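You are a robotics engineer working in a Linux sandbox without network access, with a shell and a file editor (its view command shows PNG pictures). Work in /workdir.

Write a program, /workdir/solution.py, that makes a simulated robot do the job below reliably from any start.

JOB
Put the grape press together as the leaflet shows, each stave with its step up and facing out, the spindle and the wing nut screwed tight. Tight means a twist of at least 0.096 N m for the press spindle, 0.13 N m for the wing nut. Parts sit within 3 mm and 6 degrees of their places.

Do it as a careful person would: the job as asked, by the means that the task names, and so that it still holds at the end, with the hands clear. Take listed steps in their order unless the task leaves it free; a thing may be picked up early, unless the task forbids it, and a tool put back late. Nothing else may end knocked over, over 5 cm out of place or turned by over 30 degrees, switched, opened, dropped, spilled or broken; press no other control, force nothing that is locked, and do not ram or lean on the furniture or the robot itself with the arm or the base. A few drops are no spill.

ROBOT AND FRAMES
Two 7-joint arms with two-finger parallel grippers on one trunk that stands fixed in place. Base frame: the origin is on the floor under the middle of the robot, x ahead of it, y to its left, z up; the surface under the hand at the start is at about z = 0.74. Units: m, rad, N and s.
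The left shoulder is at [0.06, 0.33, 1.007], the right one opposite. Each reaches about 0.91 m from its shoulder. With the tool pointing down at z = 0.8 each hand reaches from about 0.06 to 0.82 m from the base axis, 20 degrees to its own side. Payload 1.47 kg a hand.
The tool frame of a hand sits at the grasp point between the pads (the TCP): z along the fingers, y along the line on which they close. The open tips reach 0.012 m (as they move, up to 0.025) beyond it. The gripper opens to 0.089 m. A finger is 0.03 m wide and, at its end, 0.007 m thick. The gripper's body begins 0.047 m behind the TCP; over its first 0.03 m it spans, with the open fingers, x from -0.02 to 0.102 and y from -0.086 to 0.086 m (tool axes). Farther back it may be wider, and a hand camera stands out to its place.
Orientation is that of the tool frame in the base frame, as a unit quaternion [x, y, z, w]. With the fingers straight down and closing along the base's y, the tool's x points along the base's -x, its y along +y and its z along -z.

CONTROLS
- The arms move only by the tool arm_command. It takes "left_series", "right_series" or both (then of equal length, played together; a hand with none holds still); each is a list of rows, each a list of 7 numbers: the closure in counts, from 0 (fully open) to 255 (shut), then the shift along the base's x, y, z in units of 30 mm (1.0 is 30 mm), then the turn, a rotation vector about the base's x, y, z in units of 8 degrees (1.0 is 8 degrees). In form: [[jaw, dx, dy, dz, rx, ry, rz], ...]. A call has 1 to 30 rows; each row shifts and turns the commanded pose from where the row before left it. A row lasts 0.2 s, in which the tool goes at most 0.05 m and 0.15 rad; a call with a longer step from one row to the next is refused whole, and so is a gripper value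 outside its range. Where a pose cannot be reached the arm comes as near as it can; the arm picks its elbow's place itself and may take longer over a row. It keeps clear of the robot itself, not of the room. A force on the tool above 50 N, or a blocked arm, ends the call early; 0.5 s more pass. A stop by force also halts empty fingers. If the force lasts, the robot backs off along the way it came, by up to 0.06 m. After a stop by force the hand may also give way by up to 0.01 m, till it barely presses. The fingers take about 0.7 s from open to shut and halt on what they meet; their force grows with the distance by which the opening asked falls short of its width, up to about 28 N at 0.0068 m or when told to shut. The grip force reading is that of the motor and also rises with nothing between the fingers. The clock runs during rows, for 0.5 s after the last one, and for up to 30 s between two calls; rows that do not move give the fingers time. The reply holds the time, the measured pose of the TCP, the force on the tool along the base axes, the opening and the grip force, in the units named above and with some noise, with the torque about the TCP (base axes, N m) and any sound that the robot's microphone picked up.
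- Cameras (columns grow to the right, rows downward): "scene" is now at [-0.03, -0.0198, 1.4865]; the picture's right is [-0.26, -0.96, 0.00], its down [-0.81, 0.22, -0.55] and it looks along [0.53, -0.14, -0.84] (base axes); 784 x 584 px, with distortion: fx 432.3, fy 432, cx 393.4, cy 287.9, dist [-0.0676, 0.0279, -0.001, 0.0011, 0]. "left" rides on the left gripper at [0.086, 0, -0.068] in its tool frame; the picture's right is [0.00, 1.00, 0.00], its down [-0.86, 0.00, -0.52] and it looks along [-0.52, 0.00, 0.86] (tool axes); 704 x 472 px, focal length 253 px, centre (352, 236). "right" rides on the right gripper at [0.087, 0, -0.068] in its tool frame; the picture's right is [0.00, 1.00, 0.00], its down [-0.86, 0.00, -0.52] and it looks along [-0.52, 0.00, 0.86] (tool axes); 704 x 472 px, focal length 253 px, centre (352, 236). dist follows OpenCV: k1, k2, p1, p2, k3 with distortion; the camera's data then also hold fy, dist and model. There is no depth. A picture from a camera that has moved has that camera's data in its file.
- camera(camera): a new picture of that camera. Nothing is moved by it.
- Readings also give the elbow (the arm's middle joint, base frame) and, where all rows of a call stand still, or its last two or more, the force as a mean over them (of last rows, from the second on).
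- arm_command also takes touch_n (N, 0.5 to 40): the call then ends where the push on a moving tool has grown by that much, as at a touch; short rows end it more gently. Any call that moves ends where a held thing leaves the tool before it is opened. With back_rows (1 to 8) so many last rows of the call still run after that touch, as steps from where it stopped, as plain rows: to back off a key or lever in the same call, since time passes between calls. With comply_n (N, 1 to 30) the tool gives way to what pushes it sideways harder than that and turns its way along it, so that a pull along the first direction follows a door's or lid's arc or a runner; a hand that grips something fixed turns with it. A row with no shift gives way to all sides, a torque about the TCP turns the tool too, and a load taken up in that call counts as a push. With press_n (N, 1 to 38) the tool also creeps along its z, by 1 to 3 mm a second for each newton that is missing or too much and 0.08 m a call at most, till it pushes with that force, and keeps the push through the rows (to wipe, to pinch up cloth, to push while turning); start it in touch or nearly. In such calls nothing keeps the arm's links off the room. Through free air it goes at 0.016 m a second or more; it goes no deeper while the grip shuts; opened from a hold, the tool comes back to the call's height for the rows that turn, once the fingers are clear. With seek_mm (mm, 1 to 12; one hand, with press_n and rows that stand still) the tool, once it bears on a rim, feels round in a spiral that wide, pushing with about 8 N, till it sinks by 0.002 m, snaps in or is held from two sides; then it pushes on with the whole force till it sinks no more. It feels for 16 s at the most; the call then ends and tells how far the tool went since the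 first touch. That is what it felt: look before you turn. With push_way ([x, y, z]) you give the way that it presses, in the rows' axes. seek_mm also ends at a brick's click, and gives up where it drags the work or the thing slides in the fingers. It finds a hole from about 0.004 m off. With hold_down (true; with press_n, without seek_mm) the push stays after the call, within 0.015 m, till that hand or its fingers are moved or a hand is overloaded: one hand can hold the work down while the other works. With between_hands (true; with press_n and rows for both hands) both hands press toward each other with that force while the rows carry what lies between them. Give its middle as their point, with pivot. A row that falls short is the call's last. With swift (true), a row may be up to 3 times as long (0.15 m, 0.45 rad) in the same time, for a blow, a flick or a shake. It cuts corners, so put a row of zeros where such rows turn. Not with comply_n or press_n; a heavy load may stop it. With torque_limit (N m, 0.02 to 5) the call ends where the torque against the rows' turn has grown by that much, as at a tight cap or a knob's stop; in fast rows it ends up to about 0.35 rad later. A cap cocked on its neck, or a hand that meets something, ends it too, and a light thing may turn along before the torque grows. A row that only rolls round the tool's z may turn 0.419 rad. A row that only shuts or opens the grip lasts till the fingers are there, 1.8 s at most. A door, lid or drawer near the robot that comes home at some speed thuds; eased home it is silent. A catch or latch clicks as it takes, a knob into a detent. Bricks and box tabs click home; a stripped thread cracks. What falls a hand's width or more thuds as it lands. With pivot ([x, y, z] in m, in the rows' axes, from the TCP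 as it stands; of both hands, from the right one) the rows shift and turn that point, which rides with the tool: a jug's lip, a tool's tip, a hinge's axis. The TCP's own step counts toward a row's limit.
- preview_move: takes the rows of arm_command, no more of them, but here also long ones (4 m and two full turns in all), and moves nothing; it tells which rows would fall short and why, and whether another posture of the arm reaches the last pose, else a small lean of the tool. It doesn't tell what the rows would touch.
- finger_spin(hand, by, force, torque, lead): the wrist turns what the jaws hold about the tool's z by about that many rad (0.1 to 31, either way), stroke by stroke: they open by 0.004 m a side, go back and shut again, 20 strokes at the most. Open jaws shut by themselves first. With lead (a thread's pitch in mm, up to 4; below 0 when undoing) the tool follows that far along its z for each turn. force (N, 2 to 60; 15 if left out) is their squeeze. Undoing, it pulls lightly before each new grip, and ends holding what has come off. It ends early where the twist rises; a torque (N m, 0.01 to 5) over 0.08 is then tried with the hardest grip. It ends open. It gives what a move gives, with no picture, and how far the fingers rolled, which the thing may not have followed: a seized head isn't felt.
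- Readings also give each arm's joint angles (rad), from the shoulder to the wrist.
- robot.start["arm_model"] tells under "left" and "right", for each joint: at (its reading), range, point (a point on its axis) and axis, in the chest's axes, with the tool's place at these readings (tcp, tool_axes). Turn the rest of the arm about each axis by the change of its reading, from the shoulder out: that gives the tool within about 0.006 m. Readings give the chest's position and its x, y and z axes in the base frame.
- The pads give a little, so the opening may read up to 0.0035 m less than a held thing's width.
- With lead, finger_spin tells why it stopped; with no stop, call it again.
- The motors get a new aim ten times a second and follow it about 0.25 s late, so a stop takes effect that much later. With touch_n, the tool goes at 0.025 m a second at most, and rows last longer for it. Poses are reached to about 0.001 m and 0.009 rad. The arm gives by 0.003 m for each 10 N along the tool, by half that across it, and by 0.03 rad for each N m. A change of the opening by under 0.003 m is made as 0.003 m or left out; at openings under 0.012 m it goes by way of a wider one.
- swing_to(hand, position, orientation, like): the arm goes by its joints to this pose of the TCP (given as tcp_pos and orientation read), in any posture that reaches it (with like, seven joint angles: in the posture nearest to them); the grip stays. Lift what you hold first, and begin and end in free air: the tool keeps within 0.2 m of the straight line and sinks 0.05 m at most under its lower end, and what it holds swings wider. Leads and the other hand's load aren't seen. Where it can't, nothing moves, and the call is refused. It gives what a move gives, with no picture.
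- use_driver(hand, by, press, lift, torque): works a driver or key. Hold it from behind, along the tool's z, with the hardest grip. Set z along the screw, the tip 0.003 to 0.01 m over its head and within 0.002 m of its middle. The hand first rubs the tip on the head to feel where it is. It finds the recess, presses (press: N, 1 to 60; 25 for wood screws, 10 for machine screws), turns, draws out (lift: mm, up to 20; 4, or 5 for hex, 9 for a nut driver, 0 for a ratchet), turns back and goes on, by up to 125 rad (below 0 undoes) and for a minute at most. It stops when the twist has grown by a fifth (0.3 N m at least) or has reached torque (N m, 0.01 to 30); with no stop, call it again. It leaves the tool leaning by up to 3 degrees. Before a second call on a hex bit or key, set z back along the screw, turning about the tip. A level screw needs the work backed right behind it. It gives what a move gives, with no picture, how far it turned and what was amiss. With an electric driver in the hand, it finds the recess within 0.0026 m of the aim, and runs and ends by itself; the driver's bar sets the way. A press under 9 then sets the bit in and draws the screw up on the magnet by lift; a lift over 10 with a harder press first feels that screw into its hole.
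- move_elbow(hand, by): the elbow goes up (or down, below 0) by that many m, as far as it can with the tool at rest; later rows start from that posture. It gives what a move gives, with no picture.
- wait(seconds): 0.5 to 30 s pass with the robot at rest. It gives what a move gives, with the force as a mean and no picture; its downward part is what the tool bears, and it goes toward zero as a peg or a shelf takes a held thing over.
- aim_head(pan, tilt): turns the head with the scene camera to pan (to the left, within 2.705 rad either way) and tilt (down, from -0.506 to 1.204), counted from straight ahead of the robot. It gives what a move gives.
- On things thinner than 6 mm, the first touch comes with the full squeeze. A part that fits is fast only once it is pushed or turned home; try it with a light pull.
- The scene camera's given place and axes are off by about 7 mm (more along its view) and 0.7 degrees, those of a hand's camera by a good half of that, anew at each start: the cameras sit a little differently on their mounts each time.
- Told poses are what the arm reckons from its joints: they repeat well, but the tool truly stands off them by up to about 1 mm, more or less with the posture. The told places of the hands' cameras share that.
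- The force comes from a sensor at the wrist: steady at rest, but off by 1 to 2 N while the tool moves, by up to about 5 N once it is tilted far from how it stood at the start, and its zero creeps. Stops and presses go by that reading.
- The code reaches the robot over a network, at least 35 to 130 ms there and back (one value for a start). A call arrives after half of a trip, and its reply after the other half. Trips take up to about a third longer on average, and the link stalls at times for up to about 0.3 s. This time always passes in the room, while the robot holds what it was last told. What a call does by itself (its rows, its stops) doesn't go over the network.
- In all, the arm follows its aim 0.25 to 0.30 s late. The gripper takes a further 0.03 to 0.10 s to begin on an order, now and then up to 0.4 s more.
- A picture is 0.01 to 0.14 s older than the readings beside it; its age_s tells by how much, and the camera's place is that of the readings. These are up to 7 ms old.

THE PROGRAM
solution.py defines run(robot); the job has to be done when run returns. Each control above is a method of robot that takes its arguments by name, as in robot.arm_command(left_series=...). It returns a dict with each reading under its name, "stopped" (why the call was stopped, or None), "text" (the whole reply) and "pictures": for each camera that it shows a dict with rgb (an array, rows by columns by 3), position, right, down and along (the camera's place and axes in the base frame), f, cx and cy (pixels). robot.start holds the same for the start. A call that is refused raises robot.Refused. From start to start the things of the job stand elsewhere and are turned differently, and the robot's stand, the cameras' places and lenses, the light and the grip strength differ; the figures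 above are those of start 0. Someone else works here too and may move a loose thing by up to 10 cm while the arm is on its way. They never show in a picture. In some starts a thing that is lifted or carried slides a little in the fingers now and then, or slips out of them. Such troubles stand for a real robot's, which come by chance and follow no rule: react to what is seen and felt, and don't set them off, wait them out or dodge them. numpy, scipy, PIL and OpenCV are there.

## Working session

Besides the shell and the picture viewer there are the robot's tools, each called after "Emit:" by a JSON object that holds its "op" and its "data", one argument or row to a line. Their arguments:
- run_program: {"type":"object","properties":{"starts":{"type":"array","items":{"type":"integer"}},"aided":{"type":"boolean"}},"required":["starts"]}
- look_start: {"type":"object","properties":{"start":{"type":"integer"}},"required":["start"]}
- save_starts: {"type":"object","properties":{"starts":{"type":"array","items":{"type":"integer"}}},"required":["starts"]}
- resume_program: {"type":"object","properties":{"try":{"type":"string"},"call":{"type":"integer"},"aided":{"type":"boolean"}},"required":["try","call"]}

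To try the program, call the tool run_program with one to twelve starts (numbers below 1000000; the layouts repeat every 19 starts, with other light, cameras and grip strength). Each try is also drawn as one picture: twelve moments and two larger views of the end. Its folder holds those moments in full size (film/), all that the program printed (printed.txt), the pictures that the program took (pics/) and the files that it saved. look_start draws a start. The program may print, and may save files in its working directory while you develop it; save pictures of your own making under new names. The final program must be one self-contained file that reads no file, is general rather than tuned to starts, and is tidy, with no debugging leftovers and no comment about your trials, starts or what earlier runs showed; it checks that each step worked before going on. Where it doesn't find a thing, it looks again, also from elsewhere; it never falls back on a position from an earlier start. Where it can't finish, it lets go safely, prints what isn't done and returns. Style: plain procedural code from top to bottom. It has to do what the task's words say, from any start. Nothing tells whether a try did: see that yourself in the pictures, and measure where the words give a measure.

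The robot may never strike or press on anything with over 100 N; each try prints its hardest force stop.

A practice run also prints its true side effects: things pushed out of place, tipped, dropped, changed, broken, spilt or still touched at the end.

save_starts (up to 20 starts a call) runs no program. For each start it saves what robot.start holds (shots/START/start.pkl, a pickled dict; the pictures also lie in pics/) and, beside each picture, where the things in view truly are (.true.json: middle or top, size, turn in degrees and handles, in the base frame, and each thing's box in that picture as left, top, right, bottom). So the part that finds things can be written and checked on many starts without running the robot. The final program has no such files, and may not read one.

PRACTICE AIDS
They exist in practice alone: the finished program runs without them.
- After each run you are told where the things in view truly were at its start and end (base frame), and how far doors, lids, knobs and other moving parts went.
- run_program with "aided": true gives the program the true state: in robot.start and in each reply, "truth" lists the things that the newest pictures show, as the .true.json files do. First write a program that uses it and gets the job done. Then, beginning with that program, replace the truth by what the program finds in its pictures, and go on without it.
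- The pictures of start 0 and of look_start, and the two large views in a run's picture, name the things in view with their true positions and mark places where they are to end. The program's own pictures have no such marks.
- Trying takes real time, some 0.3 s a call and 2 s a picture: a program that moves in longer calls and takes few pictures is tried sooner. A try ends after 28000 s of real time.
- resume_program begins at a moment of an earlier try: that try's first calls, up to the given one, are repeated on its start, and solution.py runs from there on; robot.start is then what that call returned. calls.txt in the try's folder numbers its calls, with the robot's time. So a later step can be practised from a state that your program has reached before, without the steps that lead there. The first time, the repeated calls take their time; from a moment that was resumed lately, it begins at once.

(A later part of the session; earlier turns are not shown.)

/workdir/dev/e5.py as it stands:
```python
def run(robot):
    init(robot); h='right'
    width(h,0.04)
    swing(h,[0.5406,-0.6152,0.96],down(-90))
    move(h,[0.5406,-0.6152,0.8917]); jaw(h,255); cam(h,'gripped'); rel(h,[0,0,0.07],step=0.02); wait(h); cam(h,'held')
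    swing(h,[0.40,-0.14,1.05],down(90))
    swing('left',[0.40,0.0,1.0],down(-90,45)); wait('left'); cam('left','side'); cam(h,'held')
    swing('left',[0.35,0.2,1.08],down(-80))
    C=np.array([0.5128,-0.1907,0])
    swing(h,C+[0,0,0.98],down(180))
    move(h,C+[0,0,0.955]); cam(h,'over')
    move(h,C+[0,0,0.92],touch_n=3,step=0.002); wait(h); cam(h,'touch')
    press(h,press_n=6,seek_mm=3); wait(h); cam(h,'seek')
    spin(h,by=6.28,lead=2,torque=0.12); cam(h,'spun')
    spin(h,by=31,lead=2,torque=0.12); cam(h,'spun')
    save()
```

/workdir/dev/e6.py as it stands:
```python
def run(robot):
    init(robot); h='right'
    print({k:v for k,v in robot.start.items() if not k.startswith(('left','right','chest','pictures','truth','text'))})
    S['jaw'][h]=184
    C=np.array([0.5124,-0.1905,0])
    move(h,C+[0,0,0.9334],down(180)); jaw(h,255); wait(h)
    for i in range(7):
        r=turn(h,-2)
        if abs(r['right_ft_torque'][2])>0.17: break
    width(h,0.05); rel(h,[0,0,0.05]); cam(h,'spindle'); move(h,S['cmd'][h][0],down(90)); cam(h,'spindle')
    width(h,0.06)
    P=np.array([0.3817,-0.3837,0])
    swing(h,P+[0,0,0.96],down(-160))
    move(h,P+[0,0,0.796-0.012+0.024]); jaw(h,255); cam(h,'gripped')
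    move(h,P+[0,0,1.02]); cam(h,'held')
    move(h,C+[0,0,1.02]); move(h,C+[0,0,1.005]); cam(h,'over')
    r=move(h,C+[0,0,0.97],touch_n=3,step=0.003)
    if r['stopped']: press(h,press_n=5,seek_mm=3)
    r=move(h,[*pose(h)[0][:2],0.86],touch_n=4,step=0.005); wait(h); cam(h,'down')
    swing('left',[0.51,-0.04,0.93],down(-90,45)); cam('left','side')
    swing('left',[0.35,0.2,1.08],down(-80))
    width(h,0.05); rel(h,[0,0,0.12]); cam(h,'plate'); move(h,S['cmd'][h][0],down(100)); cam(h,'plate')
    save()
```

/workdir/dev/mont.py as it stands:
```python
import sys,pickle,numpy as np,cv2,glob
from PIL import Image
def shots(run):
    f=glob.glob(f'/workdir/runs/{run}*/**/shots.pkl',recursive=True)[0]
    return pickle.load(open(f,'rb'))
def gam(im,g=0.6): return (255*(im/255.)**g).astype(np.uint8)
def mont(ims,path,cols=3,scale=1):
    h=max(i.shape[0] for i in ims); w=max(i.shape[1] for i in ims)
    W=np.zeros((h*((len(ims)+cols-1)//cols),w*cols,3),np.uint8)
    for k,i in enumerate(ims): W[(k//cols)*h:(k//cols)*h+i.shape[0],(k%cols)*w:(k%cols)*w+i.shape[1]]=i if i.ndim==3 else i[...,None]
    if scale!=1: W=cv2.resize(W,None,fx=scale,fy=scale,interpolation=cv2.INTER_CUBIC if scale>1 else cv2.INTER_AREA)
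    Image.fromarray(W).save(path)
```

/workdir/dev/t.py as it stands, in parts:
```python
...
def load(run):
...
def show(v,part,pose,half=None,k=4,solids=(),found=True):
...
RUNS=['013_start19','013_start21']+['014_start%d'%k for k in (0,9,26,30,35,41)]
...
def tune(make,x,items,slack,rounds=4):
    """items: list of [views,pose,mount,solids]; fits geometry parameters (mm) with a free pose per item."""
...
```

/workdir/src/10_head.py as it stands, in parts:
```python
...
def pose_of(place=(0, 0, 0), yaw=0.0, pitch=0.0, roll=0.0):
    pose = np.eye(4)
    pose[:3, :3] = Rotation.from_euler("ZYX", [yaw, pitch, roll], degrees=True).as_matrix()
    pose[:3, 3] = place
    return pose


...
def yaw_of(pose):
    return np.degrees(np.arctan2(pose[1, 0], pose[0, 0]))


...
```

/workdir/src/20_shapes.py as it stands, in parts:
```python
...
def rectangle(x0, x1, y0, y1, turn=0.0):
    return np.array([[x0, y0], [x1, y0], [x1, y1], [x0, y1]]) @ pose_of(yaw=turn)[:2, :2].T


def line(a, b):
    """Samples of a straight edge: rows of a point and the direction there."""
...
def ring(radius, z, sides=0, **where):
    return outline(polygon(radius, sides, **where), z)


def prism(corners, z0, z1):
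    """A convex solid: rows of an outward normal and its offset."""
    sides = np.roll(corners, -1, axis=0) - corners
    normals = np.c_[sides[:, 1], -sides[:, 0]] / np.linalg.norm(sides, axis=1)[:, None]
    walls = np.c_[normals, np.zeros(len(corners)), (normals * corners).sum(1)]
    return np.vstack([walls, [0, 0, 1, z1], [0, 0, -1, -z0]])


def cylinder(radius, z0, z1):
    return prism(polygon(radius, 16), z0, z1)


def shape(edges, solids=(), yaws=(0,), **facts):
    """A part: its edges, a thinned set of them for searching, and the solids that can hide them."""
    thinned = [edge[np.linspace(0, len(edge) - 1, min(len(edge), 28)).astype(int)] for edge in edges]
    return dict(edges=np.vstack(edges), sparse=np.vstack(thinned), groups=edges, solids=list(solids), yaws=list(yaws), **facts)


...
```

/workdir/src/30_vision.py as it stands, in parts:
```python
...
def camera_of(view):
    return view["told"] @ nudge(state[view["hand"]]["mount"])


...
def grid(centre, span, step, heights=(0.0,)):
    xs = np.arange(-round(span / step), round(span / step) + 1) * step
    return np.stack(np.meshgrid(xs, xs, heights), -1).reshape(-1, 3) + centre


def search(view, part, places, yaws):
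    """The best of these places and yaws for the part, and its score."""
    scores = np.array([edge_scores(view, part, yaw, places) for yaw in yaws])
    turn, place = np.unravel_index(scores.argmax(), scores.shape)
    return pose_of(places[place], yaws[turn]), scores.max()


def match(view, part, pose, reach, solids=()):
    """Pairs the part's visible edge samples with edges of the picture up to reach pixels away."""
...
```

```bash
cd /workdir; cat > dev/t8.py <<'EOF'
exec(open('/workdir/dev/t.py').read())
cal=pickle.load(open('dev/cal.pkl','rb'))
V,T=load('003_start0'); print([v['name'] for v in V])
for h in ('left','right'): state[h]['mount']=cal['014_start0',h][0]
vs=[v for v in V if 'nut' in v['name']]
p,q=fit(vs,NUT,pose_of((0.3135,-0.2156,0.74),-59.5),LYING); print(p[:3,3]*1e3,yaw_of(p),q)
ims=[show(v,NUT,p,k=600) for v in vs[:3]]
SP=shape([ring(0.00615,0.1466),ring(0.008,0.145),ring(0.008,0.05)])
for v in [v for v in V if 'spi' in v['name']][:3]:
    s,sc=search(v,shape([ring(0.00615,0.1466)]),grid([0.55,-0.645,0.74],0.03,0.001),[0]); print(s[:3,3],sc)
    ims.append(show(v,SP,s,half=110,k=600))
mont(ims,'pics/a.png',3)
EOF
python3 dev/t8.py; grep -n "spin" dev/e2.py dev/e5.py dev/e6.py | head -5
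```

```text
['base', 'base', 'base', 'base', 'base', 'base', 'base', 'hoop', 'hoop', 'hoop', 'disc', 'disc', 'disc', 'disc', 'plate', 'plate', 'plate', 'spindle', 'spindle', 'spindle', 'nut', 'nut', 'nut', 'rack', 'rack', 'rack', 'top', 'top', 'top', 'block', 'block', 'block']
[ 312.87 -215.27  740.64] -58.60904326587316 0.6566037735849056
[ 0.54 -0.62  0.74] 0.9989581519445717
[ 0.54 -0.62  0.74] 0.7177652823590172
[ 0.54 -0.61  0.74] 1.0444109236358985
dev/e5.py:14:    spin(h,by=6.28,lead=2,torque=0.12); cam(h,'spun')
dev/e5.py:15:    spin(h,by=31,lead=2,torque=0.12); cam(h,'spun')
dev/e6.py:10:    width(h,0.05); rel(h,[0,0,0.05]); cam(h,'spindle'); move(h,S['cmd'][h][0],down(90)); cam(h,'spindle')
```

View /workdir/pics/a.png

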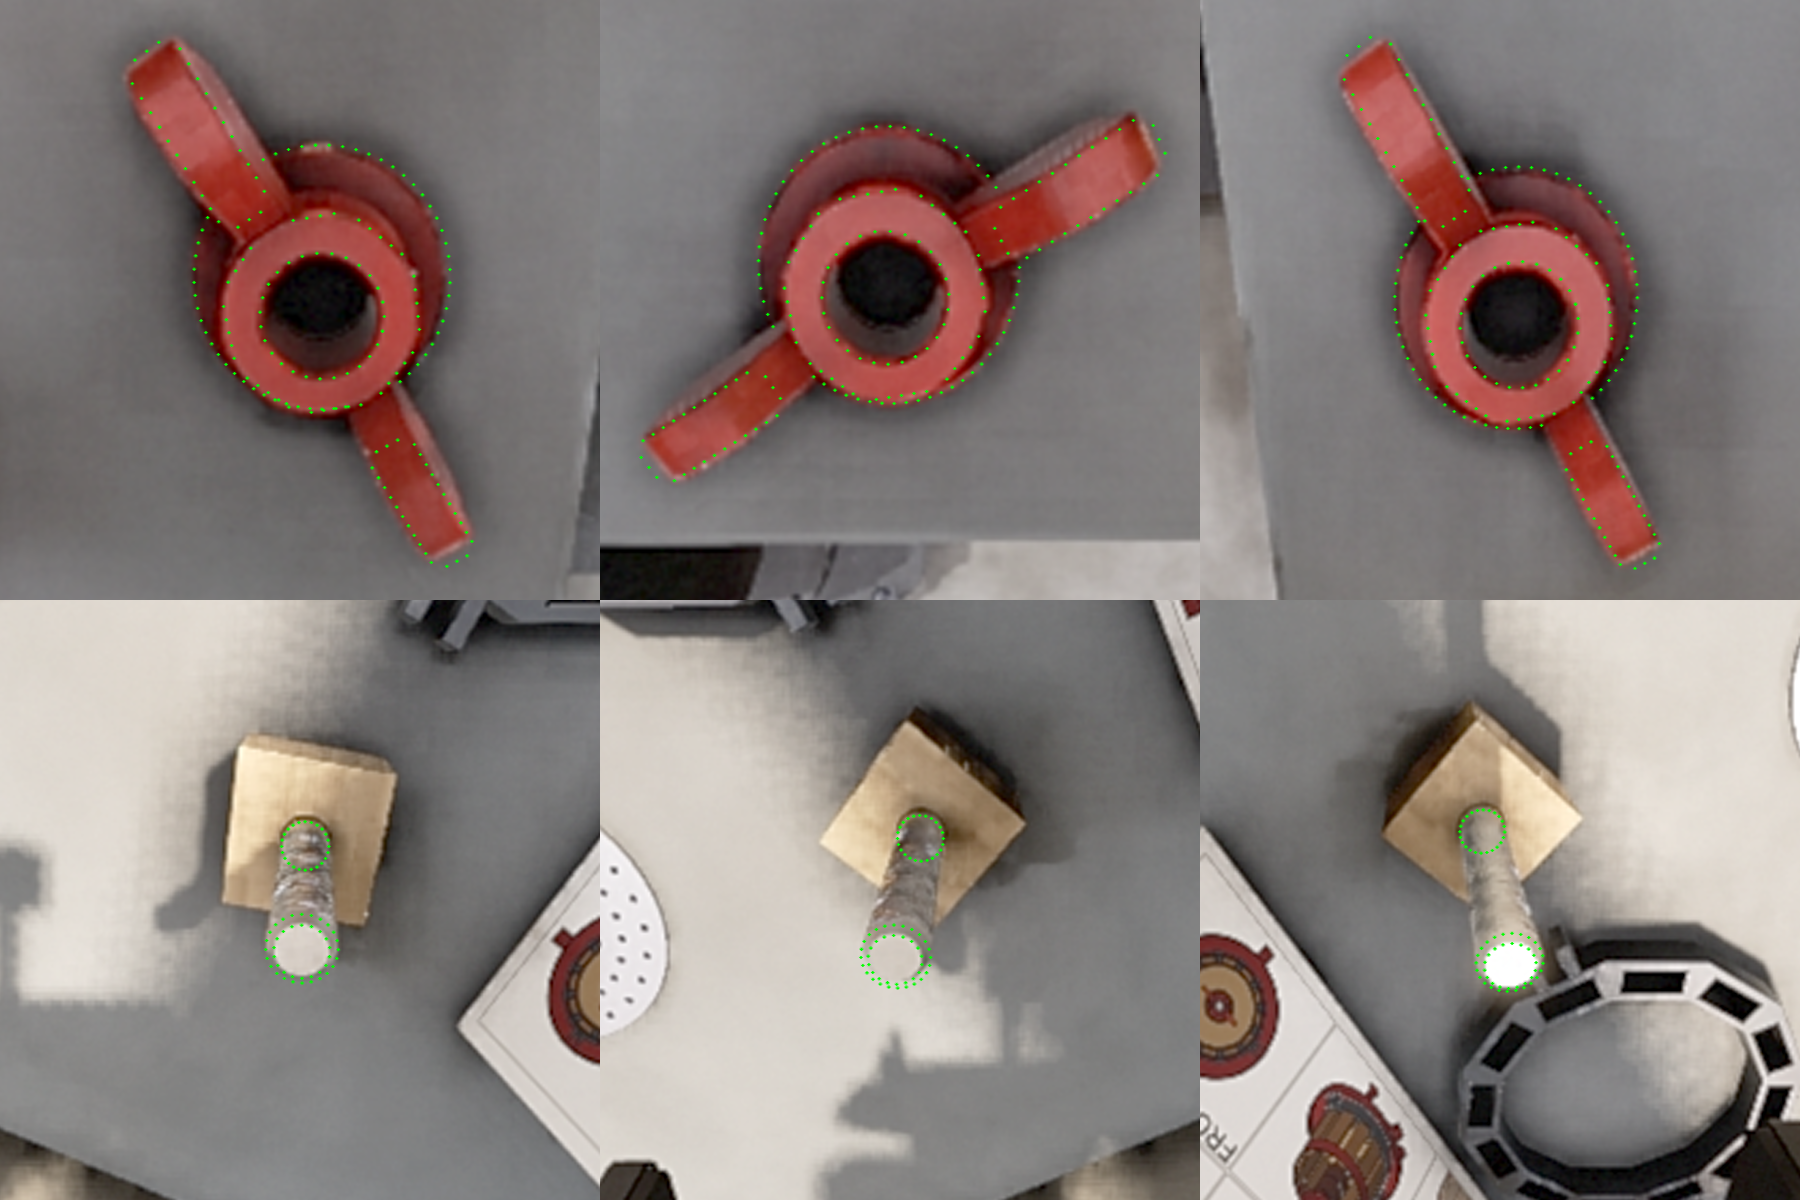

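```bash
cd /workdir; python3 - <<'EOF'
import sys; sys.path.insert(0,'dev')
from mont import *
ims=[]
for r in ('004','005','006','007','008','009','010'):
    try: s=shots(r)
    except Exception as e: print(r,e); continue
    print(r,[(i,c['name'],c['hand'][0],c.get('w')) for i,c in enumerate(s)])
EOF
```

```text
004 [(0, 'disc held', 'r', 0.0407), (1, 'disc over', 'r', 0.0407), (2, 'disc placed', 'r', 0.0548), (3, 'hoop gripped', 'r', 0.0199), (4, 'hoop held', 'r', 0.0199), (5, 'hoop over', 'r', 0.0199), (6, 'hoop placed', 'r', 0.0315), (7, 'base', 'l', 0.0888), (8, 'base', 'l', 0.0888), (9, 'base', 'l', 0.0888), (10, 'base', 'l', 0.0888), (11, 'base', 'l', 0.0888), (12, 'stave', 'l', 0.0888), (13, 'stave', 'l', 0.0888), (14, 'stave', 'l', 0.0888)]
005 [(0, 'base', 'l', 0.0888), (1, 'base', 'l', 0.0888), (2, 'base', 'l', 0.0888), (3, 'base', 'l', 0.0888), (4, 'base', 'l', 0.0888)]
006 [(0, 'gripped', 'l', 0.0067), (1, 'held', 'l', 0.0067), (2, 'over', 'l', 0.0067), (3, 'in', 'l', 0.0067), (4, 'after', 'l', 0.0199)]
007 [(0, 'gripped', 'r', 0.0155), (1, 'held', 'r', 0.0155), (2, 'side', 'l', 0.0888), (3, 'held', 'r', 0.0155), (4, 'over', 'r', 0.0155), (5, 'touch', 'r', 0.0155), (6, 'seek', 'r', 0.0155), (7, 'spun', 'r', 0.0248), (8, 'spun', 'r', 0.0248)]
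008 [(0, 'spindle', 'r', 0.05), (1, 'spindle', 'r', 0.05), (2, 'gripped', 'r', 0.0353), (3, 'held', 'r', 0.0353), (4, 'over', 'r', 0.0353), (5, 'down', 'r', 0.0353), (6, 'side', 'l', 0.0888), (7, 'plate', 'r', 0.0496), (8, 'plate', 'r', 0.0496)]
009 [(0, 'spindle', 'r', 0.05), (1, 'spindle', 'r', 0.05), (2, 'plate', 'r', 0.0447), (3, 'gripped', 'l', 0.0481), (4, 'held', 'l', 0.0481), (5, 'over', 'l', 0.0481), (6, 'down', 'l', 0.0481), (7, 'placed', 'l', 0.0605), (8, 'block', 'l', 0.0752)]
010 [(0, 'gripped', 'r', 0.03), (1, 'held', 'r', 0.03), (2, 'over', 'r', 0.03), (3, 'touch', 'r', 0.03), (4, 'seek', 'r', 0.03), (5, 'turned', 'r', 0.03)]
```

```bash
cd /workdir; python3 - <<'EOF'
import sys; sys.path.insert(0,'dev')
from mont import *
ims=[]
for r,i in (('004',1),('004',5),('006',1),('006',2),('007',4),('008',4),('009',5),('010',2)):
    ims.append(gam(shots(r)[i]['rgb'][20:400,172:532],0.65))
mont(ims,'pics/a.png',4,1.4)
EOF
```

```text
(no output)
```

View /workdir/pics/a.png

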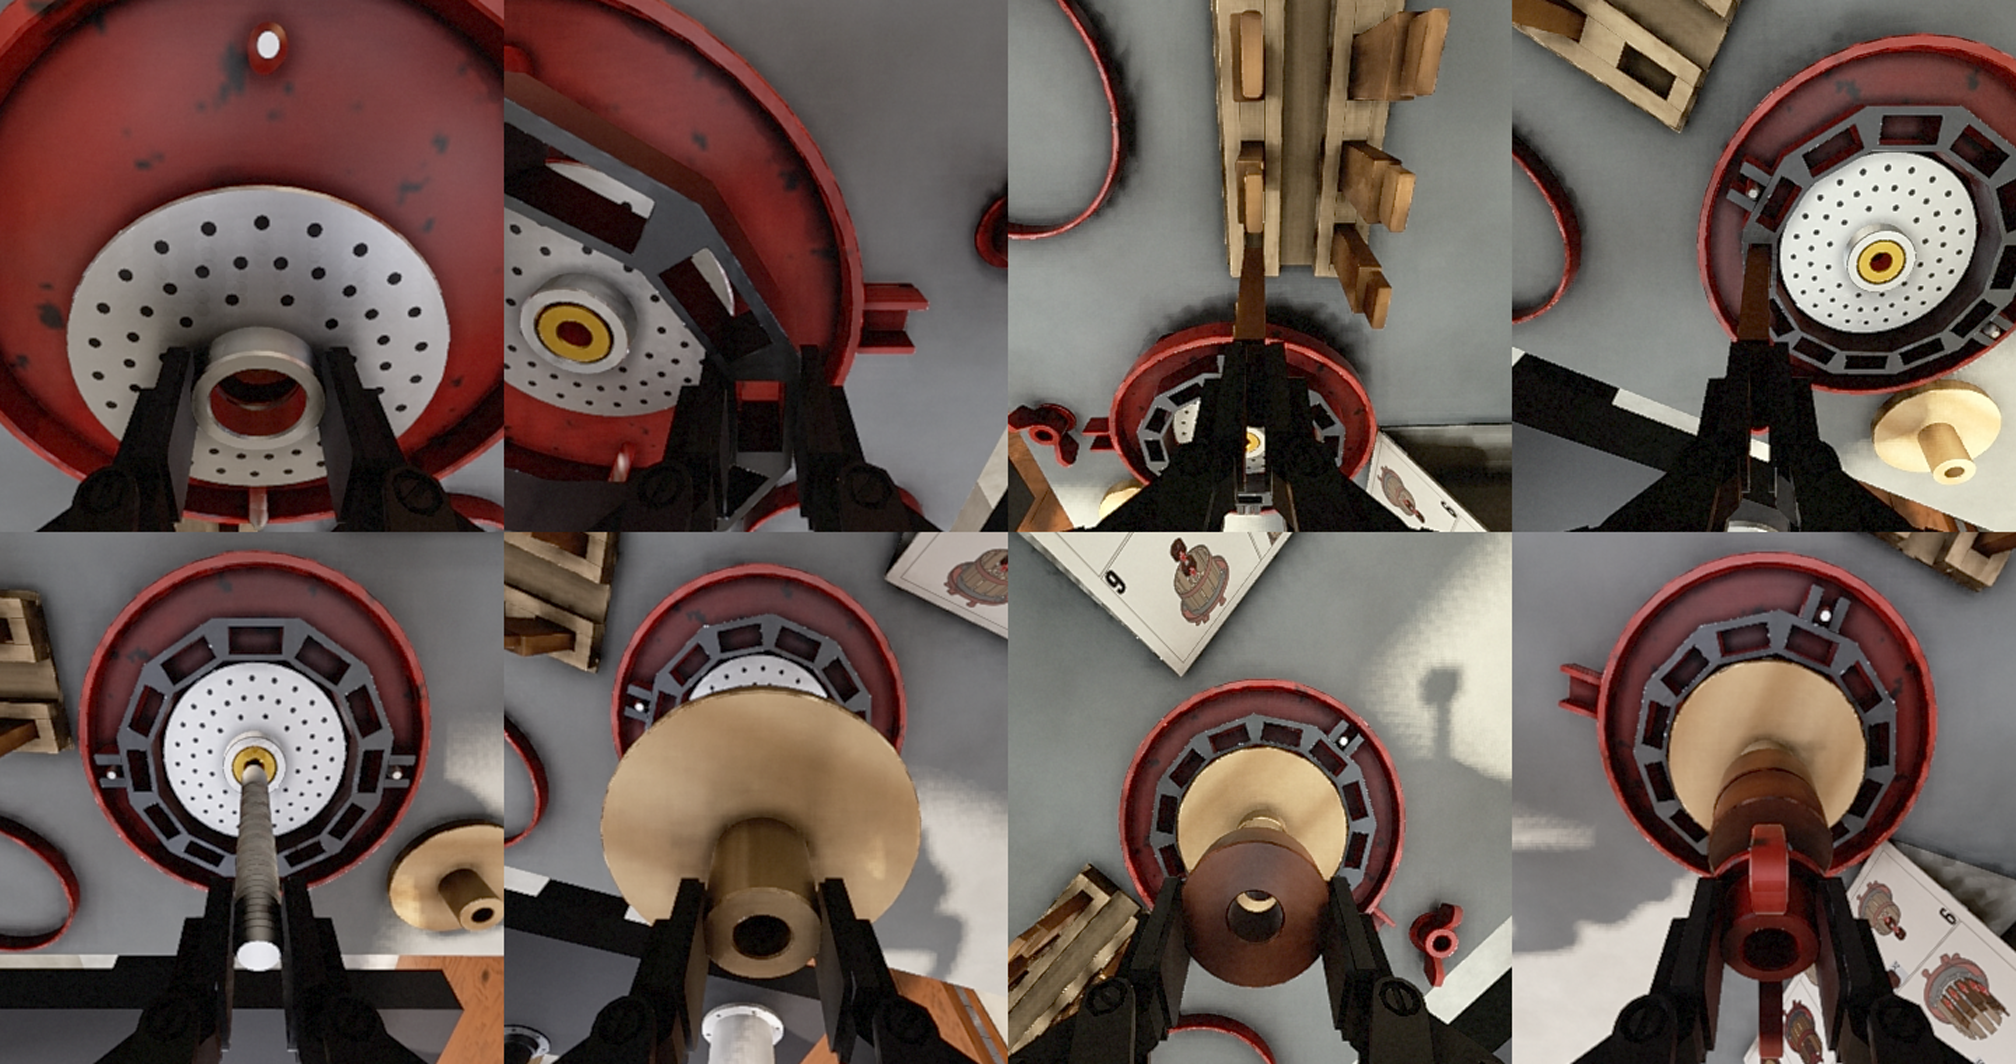

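```bash
cd /workdir; cat > dev/t9.py <<'EOF'
exec(open('/workdir/dev/t.py').read())
cal=pickle.load(open('dev/cal.pkl','rb')); found=pickle.load(open('dev/found.pkl','rb'))
def nut(hr,hz,ir,fr,fz,wt,z1,z2,z3,x3):
    w=[line([s*a[0],y,a[1]],[s*b[0],y,b[1]]) for s in (1,-1) for y in (wt,-wt) for a,b in (((0.016,z1),(0.027,z2)),((0.027,z2),(0.037,z3)))]
    return shape([ring(hr,hz,40),ring(ir,hz,26),ring(fr,fz,56),np.vstack(w),np.vstack([line([s*x3,-0.0031,z3-0.004],[s*x3,0.0031,z3-0.004]) for s in (1,-1)])],
      [cylinder(0.0142,0,hz)]+[prism(rectangle(0.014,0.038,-wt,wt,t),0.008,0.026) for t in (0,180)]+[prism(rectangle(0.024,0.038,-wt,wt,t),0.008,0.032) for t in (0,180)],yaws=range(-90,90,6))
x=dict(hr=14.4,hz=24.6,ir=9.1,fr=20.8,fz=4,wt=3.5,z1=27,z2=36,z3=35,x3=39.5); part=nut(**{k:v/1e3 for k,v in x.items()}); items=[]
V,T=load('003_start0'); m=cal['014_start0','right'][0]
items.append([[v for v in V if v['name']=='nut'],pose_of((0.3129,-0.2153,0.74),-59),m,()])
for run in RUNS[3:]:
    V,T=load(run); h='left'; m,b=cal[run,h]; state[h]['mount']=m; v=[v for v in V if v['name']=='survey' and v['hand']==h][0]
    pl=grid(b[:3,3]+[-0.2,0.08,0],0.13,0.002); pl=pl[np.linalg.norm(pl-b[:3,3],axis=1)>0.14]
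    p,s=search(v,part,pl,range(0,180,20)); p,s=search(v,part,grid(p[:3,3],0.003,0.001),part['yaws']); print(run,p[:3,3]-b[:3,3],yaw_of(p),s)
    vs=[v for v in V if v['hand']==h and match(v,part,p,2)['visible']>110 and np.linalg.norm(camera_of(v)[:3,3]-p[:3,3])<0.33]
    if vs and s>0.45: items.append([vs,p,m,()])
part=tune(nut,x,items,[.005,.005,.0003,1e-5,1e-5,.1],8)
ims=[]
for I in items[:4]:
    state[I[0][0]['hand']]['mount']=I[2]; ims.append(show(I[0][0],part,I[1],k=450))
def stand(a,z,r,t): return shape([ring(a,z,4),ring(r,t,18),ring(0.0088,z,26)],[cylinder(0.008,0,0.145)],yaws=range(-45,45,5))
x=dict(a=26.3,z=50,r=6.15,t=146.6); part=stand(**{k:v/1e3 for k,v in x.items()})
V,T=load('003_start0'); m=cal['014_start0','right'][0]; state['right']['mount']=m; vs=[v for v in V if v['name']=='spindle']
p,s=search(vs[0],part,grid([0.54,-0.62,0.74],0.01,0.001),part['yaws']); items=[[vs,p,m,()]]
for run in RUNS[2:]:
    V,T=load(run); h='right'; m,b=cal[run,h]; state[h]['mount']=m; v=V[0]
    pl=grid(b[:3,3]+[0,-0.42,0],0.2,0.003)
    p,s=search(v,part,pl,range(-45,45,15)); p,s=search(v,part,grid(p[:3,3],0.003,0.001),part['yaws']); print(run,p[:3,3]-b[:3,3],yaw_of(p),s,fit([v],part,p,LYING)[1])
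    if s>0.45: items.append([[v],p,m,()])
part=tune(stand,x,items,[.005,.005,.0003,1e-5,1e-5,.1],8)
for I in items[:4]:
    state[I[0][0]['hand']]['mount']=I[2]; ims.append(show(I[0][0],part,I[1],k=450))
mont(ims,'pics/a.png',4)
# leaflet
for run,pts in (('014_start9',[(1645,133),(1927,133),(1556,2)]),('014_start41',[(1626,771),(1810,771),(1562,662)])):
    V,T=load(run); m,b=cal[run,'right']; state['right']['mount']=m; v=V[0]; c=camera_of(v)
    uv=(np.array(pts)-[1478.4,0 if run[-1]=='9' else 660.8])/0.7
    d=np.c_[(uv-v['centre'])/v['f'],np.ones(3)]@c[:3,:3].T; P=c[:3,3]+d*((0.74-c[2,3])/d[:,2])[:,None]
    print((P[:2]-b[:3,3]).round(3).tolist(),(c[:3,3]+d[2]*(P[0,1]-c[1,3])/d[2,1]-b[:3,3]).round(3).tolist())
EOF
python3 dev/t9.py
```

```text
014_start9 [-0.21  0.14  0.  ] 84.0 0.7614246346725085
014_start26 [-0.19  0.    0.  ] -66.0 0.49972229801530427
014_start30 [-0.23  0.    0.  ] -89.99999999999999 0.238842411821716
014_start35 [-0.2  -0.05  0.  ] 42.0 0.5872448386313804
014_start41 [-0.22 -0.02  0.  ] 24.0 0.2881109350573098
{'hr': 14.17, 'hz': 25.19, 'ir': 8.77, 'fr': 20.81, 'fz': 2.27, 'wt': 3.7, 'z1': 26.39, 'z2': 37.61, 'z3': 36.38, 'x3': 39.32} q [0.82 0.89 0.97]
014_start0 [ 0.03 -0.42  0.  ] 19.999999999999996 0.6203627477616721 0.8692307692307693
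014_start9 [ 0.15 -0.39  0.  ] -9.999999999999998 0.5180142314897004 0.5193798449612403
014_start26 [ 0.03 -0.39  0.  ] 15.000000000000002 0.8446193944116785 0.8307692307692308
014_start30 [ 0.07 -0.46  0.  ] 15.000000000000002 0.6353859667741597 0.8153846153846154
014_start35 [ 0.08 -0.43  0.  ] -15.000000000000002 0.5657173697268473 0.889763779527559
014_start41 [ 0.01 -0.45  0.  ] 15.000000000000002 0.7554131895793169 0.8682170542635659
{'a': 26.03, 'z': 46.47, 'r': 6.05, 't': 147.53} q [0.95 0.98 0.6  0.99 1.   0.95 0.98]
[[0.137, -0.046, -0.001], [0.138, -0.732, -0.001]] [0.269, -0.046, 0.214]
[[0.165, -0.009, -0.0], [0.162, -0.45, -0.0]] [0.288, -0.009, 0.154]
```

View /workdir/pics/a.png

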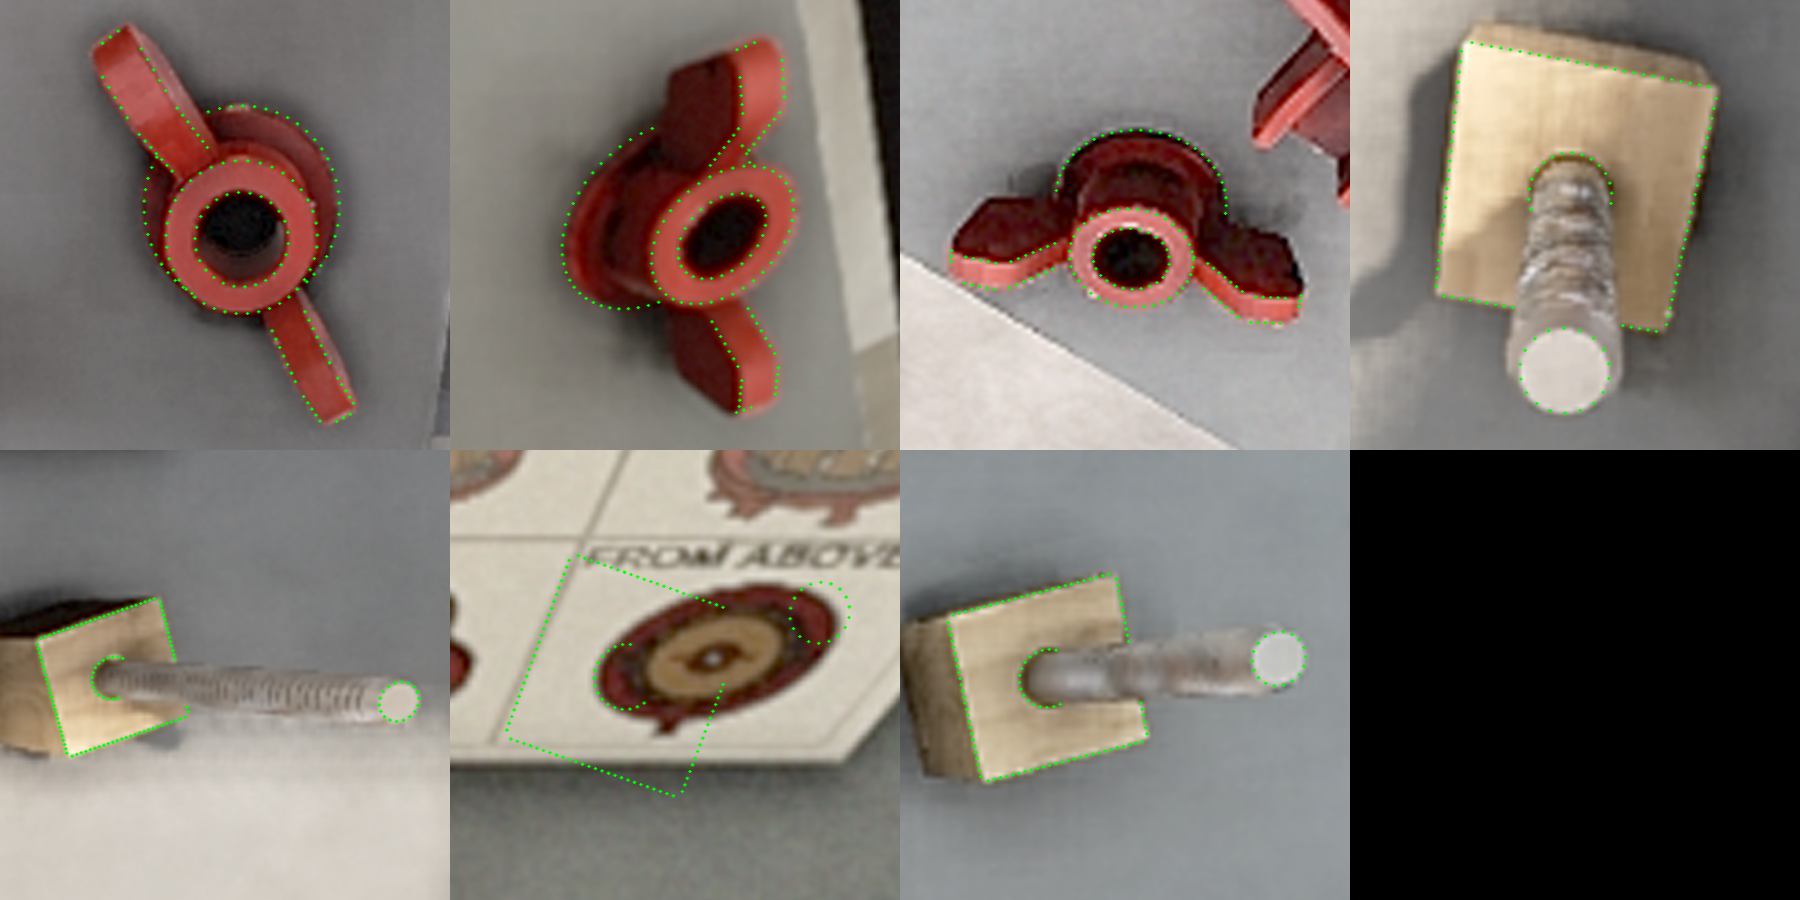

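```bash
cd /workdir; ls; ls src dev runs; cat src/10_head.py src/20_shapes.py
```

```text
dev
pics
runs
shots
solution.py
src
start0
dev:
ba.py
cal.pkl
cam.py
e1.py
e10.py
e11.py
e2.py
e3.py
e4.py
e5.py
e6.py
e7.py
e8.py
e9.py
found.pkl
lib0.py
m0.pkl
meas.py
mont.py
rack.pkl
t.py
t1.py
t2.py
t3.py
t4.py
t5.py
t6.py
t7.py
t8.py
t9.py

runs:
002_start0
003_start0
004_start0
005_start0
006_start0
007_start0
008_start0
009_start0
010_start0
011_start0
012_start0
013_start19
013_start21
014_start0
014_start26
014_start30
014_start35
014_start41
014_start9

src:
10_head.py
20_shapes.py
30_vision.py
"""Puts the grape press together in the order of its leaflet.

Parts are found by fitting their edges in the pictures of the hand cameras, and are set in by feel.
Lengths are in metres and angles in degrees. A pose is a 4 x 4 matrix in the base frame; a part's own
frame lies in the middle of its underside, with z up.
"""
import cv2
import numpy as np
from scipy.spatial.transform import Rotation

robot = None
state = {}


class Trouble(Exception):
    """A step went wrong."""


# ---------------------------------------------------------------- poses

def pose_of(place=(0, 0, 0), yaw=0.0, pitch=0.0, roll=0.0):
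    pose = np.eye(4)
    pose[:3, :3] = Rotation.from_euler("ZYX", [yaw, pitch, roll], degrees=True).as_matrix()
    pose[:3, 3] = place
    return pose


def nudge(step):
    """The pose for a shift and a rotation vector, six numbers in all."""
    pose = pose_of(step[:3])
    pose[:3, :3] = Rotation.from_rotvec(step[3:]).as_matrix()
    return pose


def shifted(pose, x=0.0, y=0.0, z=0.0):
    return pose_of((x, y, z)) @ pose


def carry(pose, points):
    return np.asarray(points, float) @ pose[:3, :3].T + pose[:3, 3]


def inverse(pose):
    return np.linalg.inv(pose)


def yaw_of(pose):
    return np.degrees(np.arctan2(pose[1, 0], pose[0, 0]))


def tilt_of(pose):
    return np.degrees(np.arccos(min(1.0, abs(pose[2, 2]))))


def wrap(angle, period=360.0):
    return (angle + period / 2) % period - period / 2


def heading(angle):
    return np.array([np.cos(np.radians(angle)), np.sin(np.radians(angle)), 0.0])


def apart(a, b):
    """The level distance between two poses."""
    return np.linalg.norm(a[:2, 3] - b[:2, 3])


# ---------------------------------------------------------------- shapes of the parts

def polygon(apothem, sides=0, x=0.0, y=0.0, turn=0.0):
    """Corners of a regular polygon with a side facing along x; without a number of sides, of a circle."""
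    sides = sides or max(12, int(apothem * 3000))
    angles = (np.arange(sides) + 0.5) * 2 * np.pi / sides + np.radians(turn)
    return np.c_[np.cos(angles), np.sin(angles)] * apothem / np.cos(np.pi / sides) + [x, y]


def rectangle(x0, x1, y0, y1, turn=0.0):
    return np.array([[x0, y0], [x1, y0], [x1, y1], [x0, y1]]) @ pose_of(yaw=turn)[:2, :2].T


def line(a, b):
    """Samples of a straight edge: rows of a point and the direction there."""
    a, b = np.array(a, float), np.array(b, float)
    length = np.linalg.norm(b - a)
    count = max(1, int(length / 0.002))
    along = (np.arange(count)[:, None] + 1) / (count + 1)
    return np.c_[a + along * (b - a), np.tile((b - a) / length, (count, 1))]


def outline(corners, z):
    return np.vstack([line([*a, z], [*b, z]) for a, b in zip(corners, np.roll(corners, -1, axis=0))])


def ring(radius, z, sides=0, **where):
    return outline(polygon(radius, sides, **where), z)


def prism(corners, z0, z1):
    """A convex solid: rows of an outward normal and its offset."""
    sides = np.roll(corners, -1, axis=0) - corners
    normals = np.c_[sides[:, 1], -sides[:, 0]] / np.linalg.norm(sides, axis=1)[:, None]
    walls = np.c_[normals, np.zeros(len(corners)), (normals * corners).sum(1)]
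    return np.vstack([walls, [0, 0, 1, z1], [0, 0, -1, -z0]])


def cylinder(radius, z0, z1):
    return prism(polygon(radius, 16), z0, z1)


def shape(edges, solids=(), yaws=(0,), **facts):
    """A part: its edges, a thinned set of them for searching, and the solids that can hide them."""
    thinned = [edge[np.linspace(0, len(edge) - 1, min(len(edge), 28)).astype(int)] for edge in edges]
    return dict(edges=np.vstack(edges), sparse=np.vstack(thinned), groups=edges, solids=list(solids), yaws=list(yaws), **facts)


def moved(pose, edges):
    return np.c_[carry(pose, edges[:, :3]), edges[:, 3:] @ pose[:3, :3].T]


def moved_solids(pose, solids):
    result = []
    for solid in solids:
        normals = solid[:, :3] @ pose[:3, :3].T
        result.append(np.c_[normals, solid[:, 3] + normals @ pose[:3, 3]])
    return result


BASE = shape(
    [ring(0.11185, 0.056), ring(0.10705, 0.056), ring(0.0138, 0.056), ring(0.0063, 0.056),
     ring(0.0024, 0.0695, y=0.0892), ring(0.0024, 0.0695, y=-0.0892)],
    yaws=range(-90, 90, 2), name="press base")

DISC = shape(
    [ring(0.0618, 0.0027), ring(0.0204, 0.0155), ring(0.0152, 0.0155)],
    [cylinder(0.0204, 0, 0.0155)], name="drain disc")

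POCKET_HOOP = shape(
    [ring(0.0845, 0.022, 12), ring(0.0643, 0.022, 12),
     np.vstack([outline(rectangle(0.0675, 0.0805, -0.0145, 0.0145, turn), 0.022) for turn in range(0, 360, 30)]),
     np.vstack([line([x, side * 0.086, 0.022], [x, side * 0.101, 0.022])
                for x in (-0.0105, -0.0045, 0.0045, 0.0105) for side in (-1, 1)])],
    yaws=range(-90, 90, 3), name="pocket hoop")

TOP_HOOP = shape([ring(0.0805, 0.020), ring(0.0775, 0.020), ring(0.0805, 0.0), ring(0.0775, 0.0)],
                 [prism(rectangle(0.0775, 0.0805, -0.008, 0.008, turn), 0, 0.020) for turn in range(0, 360, 10)],
                 name="top hoop")

PLATE = shape(
    [ring(0.063, 0.014), ring(0.019, 0.056), ring(0.0088, 0.056)],
    [cylinder(0.019, 0, 0.056)], name="pressing plate")

BLOCK = shape([ring(0.025, 0.0283), ring(0.0093, 0.0283), ring(0.025, 0.0)],
              [cylinder(0.025, 0, 0.0283)], name="block")

NUT = shape(
    [ring(0.0139, 0.0246, 8, turn=22.5), ring(0.0091, 0.0246), ring(0.021, 0.004),
     outline(rectangle(0.018, 0.040, -0.0035, 0.0035), 0.036), outline(rectangle(-0.040, -0.018, -0.0035, 0.0035), 0.036)],
    [cylinder(0.014, 0, 0.0246), prism(rectangle(0.015, 0.04, -0.0035, 0.0035), 0.015, 0.036),
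     prism(rectangle(-0.04, -0.015, -0.0035, 0.0035), 0.015, 0.036)],
    yaws=range(-90, 90, 6), name="wing nut")

STAVE_BODY, STAVE_TENON = rectangle(-0.006, 0.006, -0.014, 0.014), rectangle(-0.006, 0.001, -0.012, 0.012)
STAVE = shape(
    [outline(STAVE_TENON, 0.105), outline(STAVE_BODY, 0.085)[:],
     np.vstack([line([*corner, 0.02], [*corner, 0.085]) for corner in STAVE_BODY]),
     np.vstack([line([*corner, 0.086], [*corner, 0.104]) for corner in STAVE_TENON])],
    [prism(STAVE_BODY, 0, 0.085), prism(STAVE_TENON, 0.085, 0.105)], name="stave")
```

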